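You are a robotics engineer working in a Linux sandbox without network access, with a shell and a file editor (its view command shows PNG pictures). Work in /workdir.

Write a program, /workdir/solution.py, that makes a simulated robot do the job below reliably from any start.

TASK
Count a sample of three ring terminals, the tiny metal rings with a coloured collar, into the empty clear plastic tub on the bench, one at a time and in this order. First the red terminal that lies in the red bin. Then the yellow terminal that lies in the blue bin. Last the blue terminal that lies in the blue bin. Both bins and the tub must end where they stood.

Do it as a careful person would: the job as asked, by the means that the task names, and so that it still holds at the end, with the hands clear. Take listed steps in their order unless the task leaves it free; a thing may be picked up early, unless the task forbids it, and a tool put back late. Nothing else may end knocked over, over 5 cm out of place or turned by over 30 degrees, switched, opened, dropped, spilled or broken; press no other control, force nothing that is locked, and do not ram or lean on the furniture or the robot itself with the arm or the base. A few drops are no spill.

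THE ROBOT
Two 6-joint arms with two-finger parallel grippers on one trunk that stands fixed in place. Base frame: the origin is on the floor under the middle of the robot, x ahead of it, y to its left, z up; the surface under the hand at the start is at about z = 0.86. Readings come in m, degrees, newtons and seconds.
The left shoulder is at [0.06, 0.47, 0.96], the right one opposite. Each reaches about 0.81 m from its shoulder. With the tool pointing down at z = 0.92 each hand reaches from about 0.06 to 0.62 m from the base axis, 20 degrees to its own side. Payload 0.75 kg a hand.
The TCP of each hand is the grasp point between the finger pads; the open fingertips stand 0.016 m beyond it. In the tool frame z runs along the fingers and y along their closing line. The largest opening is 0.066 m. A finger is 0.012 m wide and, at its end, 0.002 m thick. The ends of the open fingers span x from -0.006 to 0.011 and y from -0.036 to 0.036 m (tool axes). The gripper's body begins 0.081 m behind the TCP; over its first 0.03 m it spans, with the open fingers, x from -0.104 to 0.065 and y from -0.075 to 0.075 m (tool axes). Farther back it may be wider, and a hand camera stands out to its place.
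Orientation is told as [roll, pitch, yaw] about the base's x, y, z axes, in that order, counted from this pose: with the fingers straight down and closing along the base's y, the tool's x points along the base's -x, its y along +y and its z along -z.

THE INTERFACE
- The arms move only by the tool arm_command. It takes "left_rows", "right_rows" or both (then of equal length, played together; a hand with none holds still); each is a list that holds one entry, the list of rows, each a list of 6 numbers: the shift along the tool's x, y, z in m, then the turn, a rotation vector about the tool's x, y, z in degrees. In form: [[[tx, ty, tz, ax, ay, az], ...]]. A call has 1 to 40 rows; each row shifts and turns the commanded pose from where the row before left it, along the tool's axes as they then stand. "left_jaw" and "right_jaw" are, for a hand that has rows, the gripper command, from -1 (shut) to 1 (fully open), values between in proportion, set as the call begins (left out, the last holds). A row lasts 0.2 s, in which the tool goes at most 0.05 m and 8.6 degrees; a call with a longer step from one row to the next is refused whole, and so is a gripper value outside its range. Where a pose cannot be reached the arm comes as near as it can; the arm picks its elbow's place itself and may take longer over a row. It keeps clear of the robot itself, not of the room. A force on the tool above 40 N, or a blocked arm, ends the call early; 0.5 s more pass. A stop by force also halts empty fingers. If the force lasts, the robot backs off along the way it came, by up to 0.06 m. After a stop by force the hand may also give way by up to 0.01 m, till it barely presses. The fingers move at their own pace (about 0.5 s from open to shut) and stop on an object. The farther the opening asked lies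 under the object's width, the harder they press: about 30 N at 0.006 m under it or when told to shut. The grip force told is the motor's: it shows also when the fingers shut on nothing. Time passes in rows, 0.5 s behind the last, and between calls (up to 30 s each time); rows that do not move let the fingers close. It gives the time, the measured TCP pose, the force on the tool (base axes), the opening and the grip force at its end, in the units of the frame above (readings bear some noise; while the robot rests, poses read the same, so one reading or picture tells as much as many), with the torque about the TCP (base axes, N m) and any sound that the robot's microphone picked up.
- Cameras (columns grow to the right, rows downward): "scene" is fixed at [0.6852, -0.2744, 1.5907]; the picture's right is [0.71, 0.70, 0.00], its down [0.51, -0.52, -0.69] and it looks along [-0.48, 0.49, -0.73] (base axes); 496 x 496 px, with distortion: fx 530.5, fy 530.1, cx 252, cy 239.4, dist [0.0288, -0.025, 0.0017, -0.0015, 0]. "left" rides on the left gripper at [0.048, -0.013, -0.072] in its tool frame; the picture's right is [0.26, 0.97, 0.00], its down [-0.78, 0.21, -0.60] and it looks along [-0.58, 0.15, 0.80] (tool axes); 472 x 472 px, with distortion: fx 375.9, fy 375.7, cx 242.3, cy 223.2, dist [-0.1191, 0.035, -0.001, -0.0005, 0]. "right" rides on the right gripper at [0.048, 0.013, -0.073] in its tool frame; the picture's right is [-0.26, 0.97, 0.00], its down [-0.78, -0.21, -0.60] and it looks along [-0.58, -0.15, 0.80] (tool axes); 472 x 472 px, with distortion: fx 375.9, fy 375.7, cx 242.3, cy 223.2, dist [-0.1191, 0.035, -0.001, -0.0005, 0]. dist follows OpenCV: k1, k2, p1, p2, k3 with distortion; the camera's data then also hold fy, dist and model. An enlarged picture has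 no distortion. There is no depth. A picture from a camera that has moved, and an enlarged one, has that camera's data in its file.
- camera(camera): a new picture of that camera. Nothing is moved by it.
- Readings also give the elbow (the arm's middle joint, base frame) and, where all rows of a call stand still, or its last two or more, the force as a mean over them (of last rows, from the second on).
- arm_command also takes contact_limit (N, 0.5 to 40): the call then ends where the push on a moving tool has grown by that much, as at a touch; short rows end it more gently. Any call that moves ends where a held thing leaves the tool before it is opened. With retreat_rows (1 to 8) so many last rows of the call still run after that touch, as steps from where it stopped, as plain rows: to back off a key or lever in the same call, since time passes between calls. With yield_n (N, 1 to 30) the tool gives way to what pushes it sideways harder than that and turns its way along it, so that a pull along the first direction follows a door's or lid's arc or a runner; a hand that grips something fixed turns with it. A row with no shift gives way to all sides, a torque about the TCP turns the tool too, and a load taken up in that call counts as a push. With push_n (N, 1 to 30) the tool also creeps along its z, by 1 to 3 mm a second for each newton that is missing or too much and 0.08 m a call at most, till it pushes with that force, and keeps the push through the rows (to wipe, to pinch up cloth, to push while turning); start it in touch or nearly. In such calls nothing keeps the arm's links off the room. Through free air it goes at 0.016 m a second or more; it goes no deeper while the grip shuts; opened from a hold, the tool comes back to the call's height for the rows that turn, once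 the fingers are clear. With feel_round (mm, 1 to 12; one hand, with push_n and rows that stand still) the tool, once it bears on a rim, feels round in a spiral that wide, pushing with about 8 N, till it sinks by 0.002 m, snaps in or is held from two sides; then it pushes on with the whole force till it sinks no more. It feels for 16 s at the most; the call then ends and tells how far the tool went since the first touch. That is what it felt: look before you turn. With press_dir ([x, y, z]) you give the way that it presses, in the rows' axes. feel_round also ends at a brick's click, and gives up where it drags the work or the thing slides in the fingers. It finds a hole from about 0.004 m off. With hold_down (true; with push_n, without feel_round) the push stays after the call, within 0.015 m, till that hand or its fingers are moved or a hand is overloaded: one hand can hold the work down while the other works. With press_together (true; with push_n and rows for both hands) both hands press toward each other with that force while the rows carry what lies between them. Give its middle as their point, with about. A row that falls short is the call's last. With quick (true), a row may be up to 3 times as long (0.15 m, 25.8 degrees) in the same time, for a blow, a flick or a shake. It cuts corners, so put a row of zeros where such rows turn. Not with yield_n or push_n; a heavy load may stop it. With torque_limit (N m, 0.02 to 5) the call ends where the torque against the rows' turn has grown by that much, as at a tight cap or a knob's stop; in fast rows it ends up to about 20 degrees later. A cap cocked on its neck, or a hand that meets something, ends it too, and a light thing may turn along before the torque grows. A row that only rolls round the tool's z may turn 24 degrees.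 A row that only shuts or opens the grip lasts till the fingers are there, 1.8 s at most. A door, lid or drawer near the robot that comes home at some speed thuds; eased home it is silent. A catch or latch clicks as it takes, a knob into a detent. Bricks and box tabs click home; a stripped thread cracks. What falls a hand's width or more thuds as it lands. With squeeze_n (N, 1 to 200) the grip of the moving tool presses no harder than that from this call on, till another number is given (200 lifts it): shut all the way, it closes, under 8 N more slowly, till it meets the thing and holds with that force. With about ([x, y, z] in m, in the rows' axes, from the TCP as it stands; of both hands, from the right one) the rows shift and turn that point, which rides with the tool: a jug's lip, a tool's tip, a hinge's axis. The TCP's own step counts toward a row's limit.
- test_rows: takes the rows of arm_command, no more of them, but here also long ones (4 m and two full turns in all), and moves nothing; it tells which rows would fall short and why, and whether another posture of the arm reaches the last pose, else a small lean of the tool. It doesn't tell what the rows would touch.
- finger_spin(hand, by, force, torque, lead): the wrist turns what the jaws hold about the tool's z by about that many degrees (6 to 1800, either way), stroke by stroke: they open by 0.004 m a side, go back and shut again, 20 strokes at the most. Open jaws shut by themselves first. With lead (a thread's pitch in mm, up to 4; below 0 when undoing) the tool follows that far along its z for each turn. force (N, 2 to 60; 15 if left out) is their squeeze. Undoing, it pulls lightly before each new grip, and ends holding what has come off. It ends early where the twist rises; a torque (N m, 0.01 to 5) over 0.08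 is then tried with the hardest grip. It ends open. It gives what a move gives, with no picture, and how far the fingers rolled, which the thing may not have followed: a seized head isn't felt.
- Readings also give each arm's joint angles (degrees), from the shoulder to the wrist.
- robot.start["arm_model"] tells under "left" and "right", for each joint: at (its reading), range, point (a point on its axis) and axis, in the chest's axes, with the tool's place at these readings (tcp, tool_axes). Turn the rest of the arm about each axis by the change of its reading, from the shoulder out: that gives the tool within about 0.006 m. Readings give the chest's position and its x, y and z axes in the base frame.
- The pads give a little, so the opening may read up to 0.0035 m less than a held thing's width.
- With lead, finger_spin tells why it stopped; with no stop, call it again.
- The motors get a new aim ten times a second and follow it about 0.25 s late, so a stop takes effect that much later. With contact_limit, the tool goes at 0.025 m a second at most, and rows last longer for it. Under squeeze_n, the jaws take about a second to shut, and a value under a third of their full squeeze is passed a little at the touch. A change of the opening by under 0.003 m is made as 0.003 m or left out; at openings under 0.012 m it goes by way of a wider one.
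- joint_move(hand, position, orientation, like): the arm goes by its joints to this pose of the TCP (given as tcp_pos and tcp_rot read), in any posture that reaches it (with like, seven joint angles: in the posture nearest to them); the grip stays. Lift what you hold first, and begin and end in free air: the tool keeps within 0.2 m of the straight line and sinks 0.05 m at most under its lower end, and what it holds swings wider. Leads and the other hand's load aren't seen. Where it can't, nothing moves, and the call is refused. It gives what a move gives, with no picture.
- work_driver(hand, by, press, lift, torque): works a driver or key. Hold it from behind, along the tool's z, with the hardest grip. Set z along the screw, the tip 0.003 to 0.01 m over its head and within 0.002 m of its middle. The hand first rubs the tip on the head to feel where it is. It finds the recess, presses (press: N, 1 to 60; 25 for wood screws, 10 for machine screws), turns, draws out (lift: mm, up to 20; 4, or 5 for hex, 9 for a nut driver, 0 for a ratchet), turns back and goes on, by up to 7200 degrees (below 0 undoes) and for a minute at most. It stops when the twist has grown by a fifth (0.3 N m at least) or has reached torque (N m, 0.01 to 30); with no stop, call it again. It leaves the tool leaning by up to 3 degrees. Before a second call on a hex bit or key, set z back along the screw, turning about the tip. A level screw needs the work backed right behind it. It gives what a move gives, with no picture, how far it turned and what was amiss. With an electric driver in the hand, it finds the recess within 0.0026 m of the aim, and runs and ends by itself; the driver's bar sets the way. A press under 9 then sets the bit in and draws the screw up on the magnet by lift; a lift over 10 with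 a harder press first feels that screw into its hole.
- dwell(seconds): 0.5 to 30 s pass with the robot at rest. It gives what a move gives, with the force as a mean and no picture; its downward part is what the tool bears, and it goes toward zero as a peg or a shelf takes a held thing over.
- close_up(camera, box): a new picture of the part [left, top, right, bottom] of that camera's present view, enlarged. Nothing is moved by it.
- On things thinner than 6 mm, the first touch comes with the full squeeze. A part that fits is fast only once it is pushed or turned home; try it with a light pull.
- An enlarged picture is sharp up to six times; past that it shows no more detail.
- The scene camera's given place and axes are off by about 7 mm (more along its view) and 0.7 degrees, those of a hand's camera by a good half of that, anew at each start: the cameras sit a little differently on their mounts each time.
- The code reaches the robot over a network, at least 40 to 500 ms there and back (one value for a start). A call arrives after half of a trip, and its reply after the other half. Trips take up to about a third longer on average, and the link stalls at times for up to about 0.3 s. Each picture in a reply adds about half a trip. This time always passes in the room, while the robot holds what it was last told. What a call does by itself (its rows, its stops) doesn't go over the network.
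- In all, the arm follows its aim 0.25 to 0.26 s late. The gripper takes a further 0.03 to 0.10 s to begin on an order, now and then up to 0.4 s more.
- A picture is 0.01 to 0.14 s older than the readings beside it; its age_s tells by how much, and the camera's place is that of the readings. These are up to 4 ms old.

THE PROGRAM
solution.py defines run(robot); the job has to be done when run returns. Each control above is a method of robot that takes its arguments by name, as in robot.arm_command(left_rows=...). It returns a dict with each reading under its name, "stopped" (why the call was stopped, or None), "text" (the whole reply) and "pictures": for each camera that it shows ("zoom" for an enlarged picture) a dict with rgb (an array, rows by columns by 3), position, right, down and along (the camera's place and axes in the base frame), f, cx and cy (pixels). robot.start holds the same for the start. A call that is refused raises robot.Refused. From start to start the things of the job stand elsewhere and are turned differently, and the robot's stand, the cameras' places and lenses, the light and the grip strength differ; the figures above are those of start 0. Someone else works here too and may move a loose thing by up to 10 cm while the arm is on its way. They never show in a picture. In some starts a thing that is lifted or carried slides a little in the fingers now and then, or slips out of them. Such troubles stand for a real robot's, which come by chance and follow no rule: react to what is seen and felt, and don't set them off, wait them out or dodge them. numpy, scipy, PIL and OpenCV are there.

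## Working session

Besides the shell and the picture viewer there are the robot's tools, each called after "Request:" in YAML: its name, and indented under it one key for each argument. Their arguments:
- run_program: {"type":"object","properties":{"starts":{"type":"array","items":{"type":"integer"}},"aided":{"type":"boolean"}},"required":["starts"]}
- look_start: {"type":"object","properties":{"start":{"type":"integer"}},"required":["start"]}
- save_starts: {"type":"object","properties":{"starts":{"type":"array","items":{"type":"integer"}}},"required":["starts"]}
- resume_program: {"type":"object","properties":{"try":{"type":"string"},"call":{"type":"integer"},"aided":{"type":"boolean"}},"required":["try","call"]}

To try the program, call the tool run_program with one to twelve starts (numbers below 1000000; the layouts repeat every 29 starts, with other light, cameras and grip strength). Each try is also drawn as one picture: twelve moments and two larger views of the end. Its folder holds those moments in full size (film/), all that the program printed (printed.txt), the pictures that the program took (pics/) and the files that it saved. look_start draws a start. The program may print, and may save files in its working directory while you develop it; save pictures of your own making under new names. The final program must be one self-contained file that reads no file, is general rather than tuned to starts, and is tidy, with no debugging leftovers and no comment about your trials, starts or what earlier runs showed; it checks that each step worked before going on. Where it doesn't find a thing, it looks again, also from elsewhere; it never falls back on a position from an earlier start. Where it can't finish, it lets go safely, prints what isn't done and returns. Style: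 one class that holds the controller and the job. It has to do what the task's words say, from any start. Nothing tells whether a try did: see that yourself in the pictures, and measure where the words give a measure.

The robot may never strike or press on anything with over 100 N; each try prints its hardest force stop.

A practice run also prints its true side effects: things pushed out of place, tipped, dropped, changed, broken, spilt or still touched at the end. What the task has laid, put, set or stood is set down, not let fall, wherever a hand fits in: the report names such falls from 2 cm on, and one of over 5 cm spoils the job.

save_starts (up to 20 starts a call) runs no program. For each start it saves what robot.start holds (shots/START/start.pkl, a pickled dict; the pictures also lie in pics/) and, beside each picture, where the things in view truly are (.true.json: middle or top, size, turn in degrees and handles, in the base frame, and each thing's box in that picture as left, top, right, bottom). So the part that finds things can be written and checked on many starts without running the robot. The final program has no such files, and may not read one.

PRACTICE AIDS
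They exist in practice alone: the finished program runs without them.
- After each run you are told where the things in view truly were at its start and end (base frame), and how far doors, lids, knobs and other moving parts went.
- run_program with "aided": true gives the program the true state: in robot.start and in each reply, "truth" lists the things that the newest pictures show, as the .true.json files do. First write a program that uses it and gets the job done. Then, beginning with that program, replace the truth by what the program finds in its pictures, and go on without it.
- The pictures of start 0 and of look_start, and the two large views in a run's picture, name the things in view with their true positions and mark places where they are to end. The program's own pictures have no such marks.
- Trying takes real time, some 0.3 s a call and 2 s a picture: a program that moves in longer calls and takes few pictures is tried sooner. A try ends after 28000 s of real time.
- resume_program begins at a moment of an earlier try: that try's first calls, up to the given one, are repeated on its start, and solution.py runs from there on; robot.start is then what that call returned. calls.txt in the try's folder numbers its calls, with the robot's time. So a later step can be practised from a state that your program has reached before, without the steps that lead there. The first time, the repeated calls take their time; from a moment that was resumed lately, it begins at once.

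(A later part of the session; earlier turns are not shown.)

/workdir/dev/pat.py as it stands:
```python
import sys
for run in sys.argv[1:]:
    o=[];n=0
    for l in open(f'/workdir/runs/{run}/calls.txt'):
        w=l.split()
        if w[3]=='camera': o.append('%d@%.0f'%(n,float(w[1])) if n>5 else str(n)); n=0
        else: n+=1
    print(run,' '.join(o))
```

Request:
run_program:
  starts: [29000,29002,29003,29005,29007,29008,29012,29015,29016,29023]

```text
start 29000: the program ran to its end; ended at 338 s after 185 calls; force stops 0; side effects: none; picture: runs/048_start29000/film.png
truly, at the start (base frame, m): ring terminal middle [0.37, 0.32, 0.867], turned -90.0 degrees; weighing tub middle [0.303, 0.108, 0.89], turned -7.0 degrees; ring terminal middle [0.37, -0.14, 0.867], turned -90.0 degrees; ring terminal middle [0.37, -0.1, 0.867], turned -90.0 degrees; blue COUNT bin middle [0.37, -0.12, 0.905], turned -90.0 degrees; red REJECTS bin middle [0.37, 0.32, 0.905], turned -90.0 degrees; sleeved busbar middle [0.535, -0.135, 0.869], turned -92.0 degrees; press lever middle [0.618, 0.394, 1.14], turned to -0.0 degrees (shut 0.0, open 70.0); sleeved busbar middle [0.587, -0.135, 0.869], turned -92.0 degrees; test splice middle [0.527, 0.4, 0.868], turned -89.0 degrees; press ram middle [0.615, 0.43, 1.015], slid to -0.0 (shut 0.0, open 0.038); sleeved busbar middle [0.639, -0.135, 0.869], turned -87.0 degrees; sponge middle [0.56, -0.31, 0.876]
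truly, at the end (base frame, m): ring terminal middle [0.306, 0.116, 0.867], turned -3.0 degrees; weighing tub middle [0.303, 0.108, 0.89], turned -8.0 degrees; ring terminal middle [0.286, 0.121, 0.867], turned 171.0 degrees; ring terminal middle [0.269, 0.122, 0.867], turned 28.0 degrees; red REJECTS bin middle [0.374, 0.321, 0.905], turned -91.0 degrees; test splice middle [0.527, 0.55, 0.868], turned -94.0 degrees; test splice middle [0.527, 0.4, 0.868], turned -89.0 degrees; digital scale tare button middle [0.564, -0.555, 0.879], slid to -0.0 (shut 0.0, open 0.002); press ram middle [0.615, 0.43, 1.015], slid to -0.0 (shut 0.0, open 0.038); press lever middle [0.618, 0.394, 1.14], turned to -0.0 degrees (shut 0.0, open 70.0); rubber stamp middle [0.57, -0.67, 0.899], turned -85.0 degrees; sponge middle [0.56, -0.31, 0.876]; digital scale middle [0.65, -0.5, 0.869], turned -90.0 degrees
truly, parts that move: press lever turns from 0 (shut) to 70 (open) degrees: -0 at the start, -0 to -0 on the way, -0 at the end; press ram slides from 0 (shut) to 38 (open) mm: -0 at the start, -0 to -0 on the way, -0 at the end; digital scale tare button slides from 0 (shut) to 2 (open) mm: -0 at the start, -0 to -0 on the way, -0 at the end; counter reset button slides from 0 (shut) to 3 (open) mm: -0 at the start, -0 to -0 on the way, -0 at the end; oven tray slides from 0 (shut) to 165 (open) mm: 0 at the start, 0 to 0 on the way, 0 at the end; oven temperature dial turns from 0 (shut) to 240 (open) degrees: 0 at the start, 0 to 0 on the way, 0 at the end; oven switch turns from -25 (shut) to 25 (open) degrees: -25 at the start, -25 to -25 on the way, -25 at the end
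The red terminal is in the tub.
The yellow terminal is in the tub.
The blue terminal is in the tub.

start 29002: the program ran to its end; ended at 273 s after 169 calls; force stops 0; side effects: none; picture: runs/048_start29002/film.png
truly, at the start (base frame, m): ring terminal middle [0.37, 0.27, 0.867], turned -90.0 degrees; weighing tub middle [0.331, 0.0, 0.89], turned -90.0 degrees; ring terminal middle [0.37, -0.19, 0.867], turned -90.0 degrees; ring terminal middle [0.37, -0.15, 0.867], turned -90.0 degrees; blue COUNT bin middle [0.37, -0.17, 0.905], turned -90.0 degrees; red REJECTS bin middle [0.37, 0.27, 0.905], turned -90.0 degrees; sleeved busbar middle [0.535, -0.185, 0.869], turned -92.0 degrees; sleeved busbar middle [0.587, -0.185, 0.869], turned -92.0 degrees; sponge middle [0.56, -0.36, 0.876]; sleeved busbar middle [0.639, -0.185, 0.869], turned -87.0 degrees; press lever middle [0.618, 0.344, 1.14], turned to -0.0 degrees (shut 0.0, open 70.0)
truly, at the end (base frame, m): ring terminal middle [0.332, 0.0, 0.867], turned -91.0 degrees; weighing tub middle [0.33, 0.001, 0.89], turned -90.0 degrees; ring terminal middle [0.334, -0.022, 0.867], turned -89.0 degrees; ring terminal middle [0.333, 0.02, 0.867], turned -90.0 degrees; red REJECTS bin middle [0.37, 0.27, 0.905], turned -90.0 degrees; digital scale tare button middle [0.564, -0.605, 0.879], slid to -0.0 (shut 0.0, open 0.002); sponge middle [0.56, -0.36, 0.876]; press lever middle [0.618, 0.344, 1.14], turned to -0.0 degrees (shut 0.0, open 70.0); blue COUNT bin middle [0.369, -0.17, 0.905], turned -90.0 degrees; rubber stamp middle [0.57, -0.72, 0.899], turned -85.0 degrees
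truly, parts that move: press lever turns from 0 (shut) to 70 (open) degrees: -0 at the start, -0 to -0 on the way, -0 at the end; press ram slides from 0 (shut) to 38 (open) mm: -0 at the start, -0 to -0 on the way, -0 at the end; counter reset button slides from 0 (shut) to 3 (open) mm: -0 at the start, -0 to -0 on the way, -0 at the end; oven tray slides from 0 (shut) to 165 (open) mm: 0 at the start, 0 to 0 on the way, 0 at the end; oven temperature dial turns from 0 (shut) to 240 (open) degrees: 0 at the start, 0 to 0 on the way, 0 at the end; oven switch turns from -25 (shut) to 25 (open) degrees: -25 at the start, -25 to -25 on the way, -25 at the end; printer switch turns from -25 (shut) to 25 (open) degrees: -25 at the start, -25 to -25 on the way, -25 at the end; print button slides from 0 (shut) to 3 (open) mm: -0 at the start, -0 to -0 on the way, -0 at the end
The red terminal is in the tub.
The yellow terminal is in the tub.
The blue terminal is in the tub.

start 29003: the program ran to its end; ended at 310 s after 171 calls; force stops 0; side effects: none; picture: runs/048_start29003/film.png
truly, at the start (base frame, m): ring terminal middle [0.32, 0.22, 0.867], turned -90.0 degrees; weighing tub middle [0.279, 0.016, 0.89], turned -103.0 degrees; ring terminal middle [0.32, -0.24, 0.867], turned -90.0 degrees; ring terminal middle [0.32, -0.2, 0.867], turned -90.0 degrees; blue COUNT bin middle [0.32, -0.22, 0.905], turned -90.0 degrees; red REJECTS bin middle [0.32, 0.22, 0.905], turned -90.0 degrees; sleeved busbar middle [0.485, -0.235, 0.869], turned -92.0 degrees; sleeved busbar middle [0.537, -0.235, 0.869], turned -92.0 degrees; sleeved busbar middle [0.589, -0.235, 0.869], turned -87.0 degrees; press lever middle [0.568, 0.294, 1.14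], turned to -0.0 degrees (shut 0.0, open 70.0); sponge middle [0.51, -0.41, 0.876]; test splice middle [0.477, 0.3, 0.868], turned -89.0 degrees; oven temperature dial middle [0.675, -0.085, 0.96], turned to 0.0 degrees (shut 0.0, open 240.0); press ram middle [0.565, 0.33, 1.015], slid to -0.0 (shut 0.0, open 0.038); oven switch middle [0.679, -0.112, 0.902], turned to -25.0 degrees (shut -25.0, open 25.0)
truly, at the end (base frame, m): ring terminal middle [0.283, 0.011, 0.867], turned -101.0 degrees; weighing tub middle [0.277, 0.012, 0.89], turned -103.0 degrees; ring terminal middle [0.278, -0.005, 0.867], turned -102.0 degrees; ring terminal middle [0.285, 0.032, 0.867], turned -102.0 degrees; test splice middle [0.477, 0.45, 0.868], turned -94.0 degrees; counter reset button middle [0.509, 0.595, 0.897], slid to -0.0 (shut 0.0, open 0.003); sponge middle [0.51, -0.41, 0.876]; blue COUNT bin middle [0.32, -0.22, 0.905], turned -90.0 degrees; red REJECTS bin middle [0.32, 0.22, 0.905], turned -90.0 degrees; digital scale tare button middle [0.514, -0.655, 0.879], slid to -0.0 (shut 0.0, open 0.002); press ram middle [0.565, 0.33, 1.015], slid to -0.0 (shut 0.0, open 0.038); test splice middle [0.477, 0.3, 0.868], turned -89.0 degrees; press lever middle [0.568, 0.294, 1.14], turned to -0.0 degrees (shut 0.0, open 70.0); digital scale middle [0.6, -0.6, 0.869], turned -90.0 degrees; sleeved busbar middle [0.485, -0.235, 0.869], turned -92.0 degrees
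truly, parts that move: press lever turns from 0 (shut) to 70 (open) degrees: -0 at the start, -0 to -0 on the way, -0 at the end; oven temperature dial turns from 0 (shut) to 240 (open) degrees: 0 at the start, 0 to 0 on the way, 0 at the end; press ram slides from 0 (shut) to 38 (open) mm: -0 at the start, -0 to -0 on the way, -0 at the end; oven switch turns from -25 (shut) to 25 (open) degrees: -25 at the start, -25 to -25 on the way, -25 at the end; counter reset button slides from 0 (shut) to 3 (open) mm: -0 at the start, -0 to -0 on the way, -0 at the end; digital scale tare button slides from 0 (shut) to 2 (open) mm: -0 at the start, -0 to -0 on the way, -0 at the end; oven tray slides from 0 (shut) to 165 (open) mm: 0 at the start, 0 to 0 on the way, 0 at the end
The red terminal is in the tub.
The yellow terminal is in the tub.
The blue terminal is in the tub.

start 29005: the program ran to its end; ended at 276 s after 166 calls; force stops 0; side effects: none; picture: runs/048_start29005/film.png
truly, at the start (base frame, m): ring terminal middle [0.321, 0.22, 0.867], turned -90.0 degrees; weighing tub middle [0.259, 0.047, 0.89], turned -19.0 degrees; ring terminal middle [0.32, -0.24, 0.867], turned -90.0 degrees; ring terminal middle [0.32, -0.2, 0.867], turned -90.0 degrees; blue COUNT bin middle [0.32, -0.22, 0.905], turned -90.0 degrees; red REJECTS bin middle [0.32, 0.22, 0.905], turned -90.0 degrees; sleeved busbar middle [0.485, -0.235, 0.869], turned -92.0 degrees; sleeved busbar middle [0.537, -0.235, 0.869], turned -92.0 degrees; press lever middle [0.568, 0.294, 1.14], turned to -0.0 degrees (shut 0.0, open 70.0); test splice middle [0.477, 0.3, 0.868], turned -89.0 degrees; sleeved busbar middle [0.589, -0.235, 0.869], turned -87.0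 degrees; sponge middle [0.51, -0.41, 0.876]; oven temperature dial middle [0.675, -0.085, 0.96], turned to 0.0 degrees (shut 0.0, open 240.0)
truly, at the end (base frame, m): ring terminal middle [0.257, 0.046, 0.867], turned 160.0 degrees; weighing tub middle [0.257, 0.047, 0.89], turned -19.0 degrees; ring terminal middle [0.243, 0.062, 0.867], turned -20.0 degrees; ring terminal middle [0.28, 0.041, 0.867], turned -21.0 degrees; sponge middle [0.51, -0.41, 0.876]; blue COUNT bin middle [0.32, -0.22, 0.905], turned -90.0 degrees; red REJECTS bin middle [0.319, 0.222, 0.905], turned -90.0 degrees; digital scale tare button middle [0.514, -0.655, 0.879], slid to -0.0 (shut 0.0, open 0.002); test splice middle [0.477, 0.3, 0.868], turned -89.0 degrees; sleeved busbar middle [0.485, -0.235, 0.869], turned -92.0 degrees; digital scale middle [0.6, -0.6, 0.869], turned -90.0 degrees; sleeved busbar middle [0.537, -0.235, 0.869], turned -92.0 degrees
truly, parts that move: press lever turns from 0 (shut) to 70 (open) degrees: -0 at the start, -0 to -0 on the way, -0 at the end; oven temperature dial turns from 0 (shut) to 240 (open) degrees: 0 at the start, 0 to 0 on the way, 0 at the end; printer switch turns from -25 (shut) to 25 (open) degrees: -25 at the start, -25 to -25 on the way, -25 at the end; press ram slides from 0 (shut) to 38 (open) mm: -0 at the start, -0 to -0 on the way, -0 at the end; counter reset button slides from 0 (shut) to 3 (open) mm: -0 at the start, -0 to -0 on the way, -0 at the end; oven tray slides from 0 (shut) to 165 (open) mm: 0 at the start, 0 to 0 on the way, 0 at the end; oven switch turns from -25 (shut) to 25 (open) degrees: -25 at the start, -25 to -25 on the way, -25 at the end; print button slides from 0 (shut) to 3 (open) mm: -0 at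 the start, -0 to -0 on the way, -0 at the end
The red terminal is in the tub.
The yellow terminal is in the tub.
The blue terminal is in the tub.

start 29007: the program ran to its end; ended at 284 s after 163 calls; force stops 0; side effects: none; picture: runs/048_start29007/film.png
truly, at the start (base frame, m): ring terminal middle [0.37, 0.27, 0.867], turned -90.0 degrees; weighing tub middle [0.322, -0.008, 0.89], turned -12.0 degrees; ring terminal middle [0.37, -0.19, 0.867], turned -90.0 degrees; ring terminal middle [0.37, -0.15, 0.867], turned -90.0 degrees; blue COUNT bin middle [0.37, -0.17, 0.905], turned -90.0 degrees; red REJECTS bin middle [0.37, 0.27, 0.905], turned -90.0 degrees; sleeved busbar middle [0.535, -0.185, 0.869], turned -92.0 degrees; sleeved busbar middle [0.587, -0.185, 0.869], turned -92.0 degrees; press lever middle [0.618, 0.344, 1.14], turned to -0.0 degrees (shut 0.0, open 70.0); test splice middle [0.527, 0.35, 0.868], turned -89.0 degrees; sleeved busbar middle [0.639, -0.185, 0.869], turned -87.0 degrees; sponge middle [0.56, -0.36, 0.876]
truly, at the end (base frame, m): ring terminal middle [0.318, -0.013, 0.867], turned 169.0 degrees; weighing tub middle [0.319, -0.007, 0.89], turned -12.0 degrees; ring terminal middle [0.3, 0.003, 0.867], turned -12.0 degrees; ring terminal middle [0.339, -0.007, 0.867], turned -12.0 degrees; red REJECTS bin middle [0.37, 0.27, 0.905], turned -90.0 degrees; digital scale tare button middle [0.564, -0.605, 0.879], slid to -0.0 (shut 0.0, open 0.002); test splice middle [0.527, 0.35, 0.868], turned -89.0 degrees; sponge middle [0.56, -0.36, 0.876]; blue COUNT bin middle [0.368, -0.172, 0.905], turned -90.0 degrees; rubber stamp middle [0.57, -0.72, 0.899], turned -85.0 degrees
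truly, parts that move: press lever turns from 0 (shut) to 70 (open) degrees: -0 at the start, -0 to -0 on the way, -0 at the end; digital scale tare button slides from 0 (shut) to 2 (open) mm: -0 at the start, -0 to -0 on the way, -0 at the end; press ram slides from 0 (shut) to 38 (open) mm: -0 at the start, -0 to -0 on the way, -0 at the end; counter reset button slides from 0 (shut) to 3 (open) mm: -0 at the start, -0 to -0 on the way, -0 at the end; oven tray slides from 0 (shut) to 165 (open) mm: 0 at the start, 0 to 0 on the way, 0 at the end; oven temperature dial turns from 0 (shut) to 240 (open) degrees: 0 at the start, 0 to 0 on the way, 0 at the end; oven switch turns from -25 (shut) to 25 (open) degrees: -25 at the start, -25 to -25 on the way, -25 at the end; printer switch turns from -25 (shut) to 25 (open) degrees: -25 at the start, -25 to -25 on the way, -25 at the end
The red terminal is in the tub.
The yellow terminal is in the tub.
The blue terminal is in the tub.

start 29008: the program ran to its end; ended at 231 s after 155 calls; force stops 0; side effects: none; picture: runs/048_start29008/film.png
truly, at the start (base frame, m): ring terminal middle [0.37, 0.22, 0.867], turned -90.0 degrees; weighing tub middle [0.293, 0.043, 0.89], turned 75.0 degrees; ring terminal middle [0.37, -0.24, 0.867], turned -90.0 degrees; ring terminal middle [0.37, -0.2, 0.867], turned -90.0 degrees; blue COUNT bin middle [0.37, -0.22, 0.905], turned -90.0 degrees; red REJECTS bin middle [0.37, 0.22, 0.905], turned -90.0 degrees; sleeved busbar middle [0.535, -0.235, 0.869], turned -92.0 degrees; sleeved busbar middle [0.587, -0.235, 0.869], turned -92.0 degrees; press lever middle [0.618, 0.294, 1.14], turned to -0.0 degrees (shut 0.0, open 70.0); test splice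 middle [0.527, 0.3, 0.868], turned -89.0 degrees; sponge middle [0.56, -0.41, 0.876]; press ram middle [0.615, 0.33, 1.015], slid to -0.0 (shut 0.0, open 0.038); sleeved busbar middle [0.639, -0.235, 0.869], turned -87.0 degrees
truly, at the end (base frame, m): ring terminal middle [0.301, 0.045, 0.867], turned -115.0 degrees; weighing tub middle [0.293, 0.045, 0.89], turned 75.0 degrees; ring terminal middle [0.274, 0.043, 0.867], turned -141.0 degrees; ring terminal middle [0.288, 0.014, 0.867], turned -104.0 degrees; red REJECTS bin middle [0.37, 0.222, 0.905], turned -91.0 degrees; blue COUNT bin middle [0.369, -0.221, 0.905], turned -90.0 degrees; sponge middle [0.56, -0.41, 0.876]; digital scale tare button middle [0.564, -0.655, 0.879], slid to -0.0 (shut 0.0, open 0.002); test splice middle [0.527, 0.3, 0.868], turned -89.0 degrees
truly, parts that move: press lever turns from 0 (shut) to 70 (open) degrees: -0 at the start, -0 to -0 on the way, -0 at the end; press ram slides from 0 (shut) to 38 (open) mm: -0 at the start, -0 to -0 on the way, -0 at the end; oven temperature dial turns from 0 (shut) to 240 (open) degrees: 0 at the start, 0 to 0 on the way, 0 at the end; counter reset button slides from 0 (shut) to 3 (open) mm: -0 at the start, -0 to -0 on the way, -0 at the end; oven tray slides from 0 (shut) to 165 (open) mm: 0 at the start, 0 to 0 on the way, 0 at the end; oven switch turns from -25 (shut) to 25 (open) degrees: -25 at the start, -25 to -25 on the way, -25 at the end; printer switch turns from -25 (shut) to 25 (open) degrees: -25 at the start, -25 to -25 on the way, -25 at the end; print button slides from 0 (shut) to 3 (open) mm: -0 at the start, -0 to -0 on the way, -0 at the end
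The yellow terminal slipped from the fingers; looking for it.
The red terminal is in the tub.
The yellow terminal is in the tub.
The blue terminal is in the tub.

start 29012: the program ran to its end; ended at 236 s after 145 calls; force stops 0; side effects: none; picture: runs/048_start29012/film.png
truly, at the start (base frame, m): ring terminal middle [0.42, 0.32, 0.867], turned -90.0 degrees; weighing tub middle [0.356, 0.057, 0.89], turned -144.0 degrees; ring terminal middle [0.42, -0.14, 0.867], turned -90.0 degrees; ring terminal middle [0.42, -0.1, 0.867], turned -90.0 degrees; blue COUNT bin middle [0.42, -0.12, 0.905], turned -90.0 degrees; red REJECTS bin middle [0.42, 0.32, 0.905], turned -90.0 degrees; sleeved busbar middle [0.585, -0.135, 0.869], turned -92.0 degrees; sleeved busbar middle [0.637, -0.135, 0.869], turned -92.0 degrees
truly, at the end (base frame, m): ring terminal middle [0.362, 0.048, 0.867], turned -144.0 degrees; weighing tub middle [0.356, 0.057, 0.89], turned -144.0 degrees; ring terminal middle [0.309, 0.056, 0.867], turned -49.0 degrees; ring terminal middle [0.339, 0.049, 0.867], turned -142.0 degrees; red REJECTS bin middle [0.418, 0.323, 0.905], turned -90.0 degrees; digital scale tare button middle [0.614, -0.555, 0.879], slid to -0.0 (shut 0.0, open 0.002); rubber stamp middle [0.62, -0.67, 0.899], turned -85.0 degrees
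truly, parts that move: press ram slides from 0 (shut) to 38 (open) mm: -0 at the start, -0 to -0 on the way, -0 at the end; counter reset button slides from 0 (shut) to 3 (open) mm: -0 at the start, -0 to -0 on the way, -0 at the end; oven tray slides from 0 (shut) to 165 (open) mm: 0 at the start, 0 to 0 on the way, 0 at the end; oven temperature dial turns from 0 (shut) to 240 (open) degrees: 0 at the start, 0 to 0 on the way, 0 at the end; oven switch turns from -25 (shut) to 25 (open) degrees: -25 at the start, -25 to -25 on the way, -25 at the end; printer switch turns from -25 (shut) to 25 (open) degrees: -25 at the start, -25 to -25 on the way, -25 at the end; print button slides from 0 (shut) to 3 (open) mm: -0 at the start, -0 to -0 on the way, -0 at the end; digital scale tare button slides from 0 (shut) to 2 (open) mm: -0 at the start, -0 to -0 on the way, -0 at the end
The red terminal slipped from the fingers; looking for it.
The yellow terminal slipped from the fingers; looking for it.
The red terminal is in the tub.
The yellow terminal is in the tub.
The blue terminal is in the tub.

start 29015: the program ran to its end; ended at 253 s after 173 calls; force stops 0; side effects: none; picture: runs/048_start29015/film.png
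truly, at the start (base frame, m): ring terminal middle [0.321, 0.32, 0.867], turned -90.0 degrees; weighing tub middle [0.28, 0.148, 0.89], turned -168.0 degrees; ring terminal middle [0.32, -0.14, 0.867], turned -90.0 degrees; ring terminal middle [0.32, -0.1, 0.867], turned -90.0 degrees; blue COUNT bin middle [0.32, -0.12, 0.905], turned -90.0 degrees; red REJECTS bin middle [0.32, 0.32, 0.905], turned -90.0 degrees; sleeved busbar middle [0.485, -0.135, 0.869], turned -92.0 degrees; press lever middle [0.568, 0.394, 1.14], turned to -0.0 degrees (shut 0.0, open 70.0); sleeved busbar middle [0.537, -0.135, 0.869], turned -92.0 degrees; press ram middle [0.565, 0.43, 1.015], slid to -0.0 (shut 0.0, open 0.038); test splice middle [0.477, 0.4, 0.868], turned -89.0 degrees; sleeved busbar middle [0.589, -0.135, 0.869], turned -87.0 degrees; sponge middle [0.51, -0.31, 0.876]; oven temperature dial middle [0.675, 0.015, 0.96], turned to 0.0 degrees (shut 0.0, open 240.0)
truly, at the end (base frame, m): ring terminal middle [0.281, 0.142, 0.867], turned -167.0 degrees; weighing tub middle [0.279, 0.148, 0.89], turned -167.0 degrees; ring terminal middle [0.254, 0.152, 0.867], turned -142.0 degrees; ring terminal middle [0.298, 0.164, 0.867], turned -171.0 degrees; red REJECTS bin middle [0.319, 0.32, 0.905], turned -90.0 degrees; digital scale tare button middle [0.514, -0.555, 0.879], slid to -0.0 (shut 0.0, open 0.002); rubber stamp middle [0.52, -0.67, 0.899], turned -85.0 degrees; sponge middle [0.51, -0.31, 0.876]; digital scale middle [0.6, -0.5, 0.869], turned -90.0 degrees; blue COUNT bin middle [0.32, -0.121, 0.905], turned -90.0 degrees
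truly, parts that move: press lever turns from 0 (shut) to 70 (open) degrees: -0 at the start, -0 to -0 on the way, -0 at the end; press ram slides from 0 (shut) to 38 (open) mm: -0 at the start, -0 to -0 on the way, -0 at the end; oven temperature dial turns from 0 (shut) to 240 (open) degrees: 0 at the start, 0 to 0 on the way, 0 at the end; digital scale tare button slides from 0 (shut) to 2 (open) mm: -0 at the start, -0 to -0 on the way, -0 at the end; counter reset button slides from 0 (shut) to 3 (open) mm: -0 at the start, -0 to -0 on the way, -0 at the end; oven tray slides from 0 (shut) to 165 (open) mm: 0 at the start, 0 to 0 on the way, 0 at the end; oven switch turns from -25 (shut) to 25 (open) degrees: -25 at the start, -25 to -25 on the way, -25 at the end; printer switch turns from -25 (shut) to 25 (open) degrees: -25 at the start, -25 to -25 on the way, -25 at the end
The red terminal is in the tub.
The yellow terminal is in the tub.
The blue terminal is in the tub.

start 29016: the program ran to its end; ended at 238 s after 160 calls; force stops 0; side effects: none; picture: runs/048_start29016/film.png
truly, at the start (base frame, m): ring terminal middle [0.421, 0.27, 0.867], turned -90.0 degrees; weighing tub middle [0.372, 0.068, 0.89], turned 174.0 degrees; ring terminal middle [0.42, -0.19, 0.867], turned -90.0 degrees; ring terminal middle [0.42, -0.15, 0.867], turned -90.0 degrees; blue COUNT bin middle [0.42, -0.17, 0.905], turned -90.0 degrees; red REJECTS bin middle [0.42, 0.27, 0.905], turned -90.0 degrees; sleeved busbar middle [0.585, -0.185, 0.869], turned -92.0 degrees
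truly, at the end (base frame, m): ring terminal middle [0.371, 0.067, 0.867], turned 173.0 degrees; weighing tub middle [0.372, 0.068, 0.89], turned 174.0 degrees; ring terminal middle [0.338, 0.055, 0.867], turned 169.0 degrees; ring terminal middle [0.353, 0.076, 0.867], turned 168.0 degrees; red REJECTS bin middle [0.42, 0.27, 0.905], turned -90.0 degrees; blue COUNT bin middle [0.419, -0.171, 0.905], turned -90.0 degrees; digital scale tare button middle [0.614, -0.605, 0.879], slid to -0.0 (shut 0.0, open 0.002); test splice middle [0.577, 0.35, 0.868], turned -89.0 degrees; sponge middle [0.61, -0.36, 0.876]
truly, parts that move: digital scale tare button slides from 0 (shut) to 2 (open) mm: -0 at the start, -0 to -0 on the way, -0 at the end; press lever turns from 0 (shut) to 70 (open) degrees: -0 at the start, -0 to -0 on the way, -0 at the end; press ram slides from 0 (shut) to 38 (open) mm: -0 at the start, -0 to -0 on the way, -0 at the end; counter reset button slides from 0 (shut) to 3 (open) mm: -0 at the start, -0 to -0 on the way, -0 at the end; oven tray slides from 0 (shut) to 165 (open) mm: 0 at the start, 0 to 0 on the way, 0 at the end; oven temperature dial turns from 0 (shut) to 240 (open) degrees: 0 at the start, 0 to 0 on the way, 0 at the end; oven switch turns from -25 (shut) to 25 (open) degrees: -25 at the start, -25 to -25 on the way, -25 at the end; printer switch turns from -25 (shut) to 25 (open) degrees: -25 at the start, -25 to -25 on the way, -25 at the end
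The yellow terminal slipped from the fingers; looking for it.
The red terminal is in the tub.
The yellow terminal is in the tub.
The blue terminal is in the tub.

start 29023: the program ran to its end; ended at 284 s after 163 calls; force stops 0; side effects: none; picture: runs/048_start29023/film.png
truly, at the start (base frame, m): ring terminal middle [0.37, 0.27, 0.867], turned -90.0 degrees; weighing tub middle [0.323, 0.128, 0.89], turned 174.0 degrees; ring terminal middle [0.37, -0.19, 0.867], turned -90.0 degrees; ring terminal middle [0.37, -0.15, 0.867], turned -90.0 degrees; blue COUNT bin middle [0.37, -0.17, 0.905], turned -90.0 degrees; red REJECTS bin middle [0.37, 0.27, 0.905], turned -90.0 degrees; sleeved busbar middle [0.535, -0.185, 0.869], turned -92.0 degrees; sleeved busbar middle [0.587, -0.185, 0.869], turned -92.0 degrees; press lever middle [0.618, 0.344, 1.14], turned to -0.0 degrees (shut 0.0, open 70.0); sleeved busbar middle [0.639, -0.185, 0.869], turned -87.0 degrees; press ram middle [0.615, 0.38, 1.015], slid to -0.0 (shut 0.0, open 0.038)
truly, at the end (base frame, m): ring terminal middle [0.317, 0.125, 0.867], turned 176.0 degrees; weighing tub middle [0.32, 0.127, 0.89], turned 177.0 degrees; ring terminal middle [0.299, 0.131, 0.867], turned 178.0 degrees; ring terminal middle [0.284, 0.144, 0.867], turned 174.0 degrees; red REJECTS bin middle [0.369, 0.27, 0.905], turned -90.0 degrees; digital scale tare button middle [0.564, -0.605, 0.879], slid to -0.0 (shut 0.0, open 0.002); sponge middle [0.56, -0.36, 0.876]; blue COUNT bin middle [0.37, -0.169, 0.905], turned -90.0 degrees; press lever middle [0.618, 0.344, 1.14], turned to -0.0 degrees (shut 0.0, open 70.0); rubber stamp middle [0.57, -0.72, 0.899], turned -85.0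 degrees
truly, parts that move: press lever turns from 0 (shut) to 70 (open) degrees: -0 at the start, -0 to -0 on the way, -0 at the end; press ram slides from 0 (shut) to 38 (open) mm: -0 at the start, -0 to -0 on the way, -0 at the end; digital scale tare button slides from 0 (shut) to 2 (open) mm: -0 at the start, -0 to -0 on the way, -0 at the end; counter reset button slides from 0 (shut) to 3 (open) mm: -0 at the start, -0 to -0 on the way, -0 at the end; oven tray slides from 0 (shut) to 165 (open) mm: 0 at the start, 0 to 0 on the way, 0 at the end; oven temperature dial turns from 0 (shut) to 240 (open) degrees: 0 at the start, 0 to 0 on the way, 0 at the end; oven switch turns from -25 (shut) to 25 (open) degrees: -25 at the start, -25 to -25 on the way, -25 at the end; printer switch turns from -25 (shut) to 25 (open) degrees: -25 at the start, -25 to -25 on the way, -25 at the end
The red terminal is in the tub.
The yellow terminal is in the tub.
The blue terminal is in the tub.
```

```bash
cd /workdir; cmp solution.py dev/final_048.py && echo same; python dev/pat.py 048_start{29008,29012,29016,29000}; python - <<'E'
import cv2,glob,numpy as np
ims=[]
for run in sorted(glob.glob('/workdir/runs/048_start*')):
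    f=sorted(glob.glob(run+'/pics/*.png'))[-1]
    im=cv2.resize(cv2.imread(f)[:330,70:400],(280,280)); cv2.putText(im,run[-5:],(5,272),0,0.5,(0,255,255)); ims.append(im)
cv2.imwrite('/workdir/m.png',np.vstack([np.hstack(ims[:5]),np.hstack(ims[5:])]))
E
```

```text
same
048_start29008 2 1 2 1 1 3 1 1 6@47 3 1 1 15@85 19@104 2 3 1 1 17@152 2 1 3 1 1 18@199 20@220
048_start29012 2 1 2 1 1 3 1 1 18@67 10@81 2 3 1 1 19@136 7@149 1 4 1 1 18@197 23@225
048_start29016 2 1 2 1 1 3 1 1 18@63 25@88 2 3 1 1 18@139 7@151 3 4 1 1 18@202 22@227
048_start29000 2 1 2 1 1 3 1 4 4 1 1 17@108 21@135 2 3 1 1 18@195 24@229 1 4 1 1 19@288 24@327
```

View /workdir/m.png

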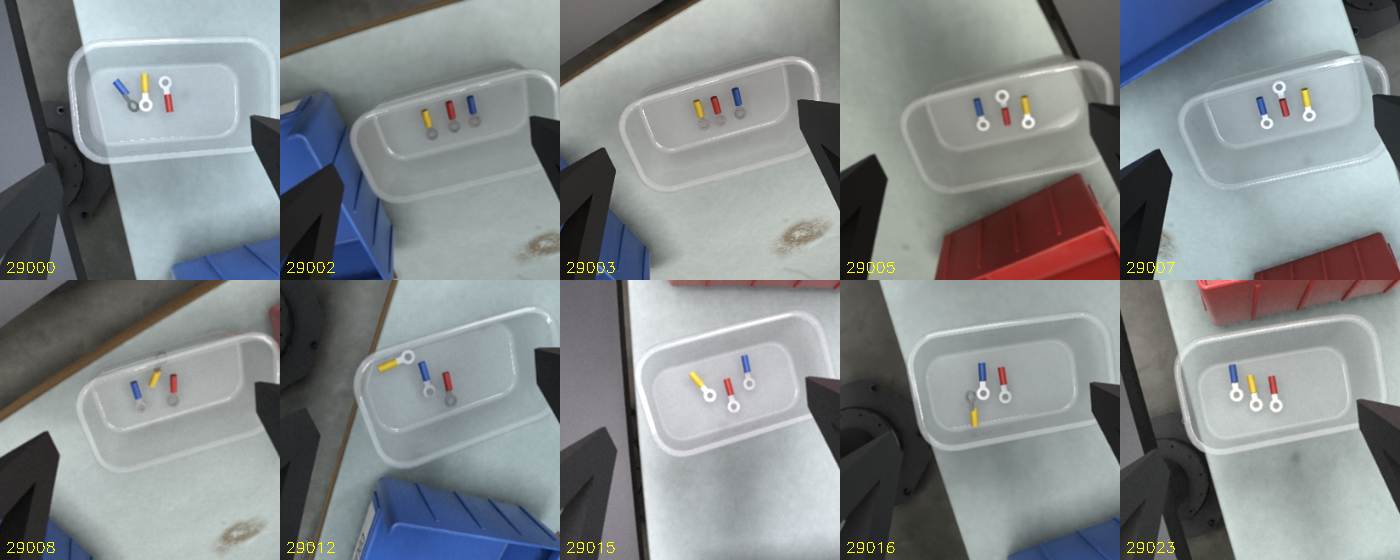

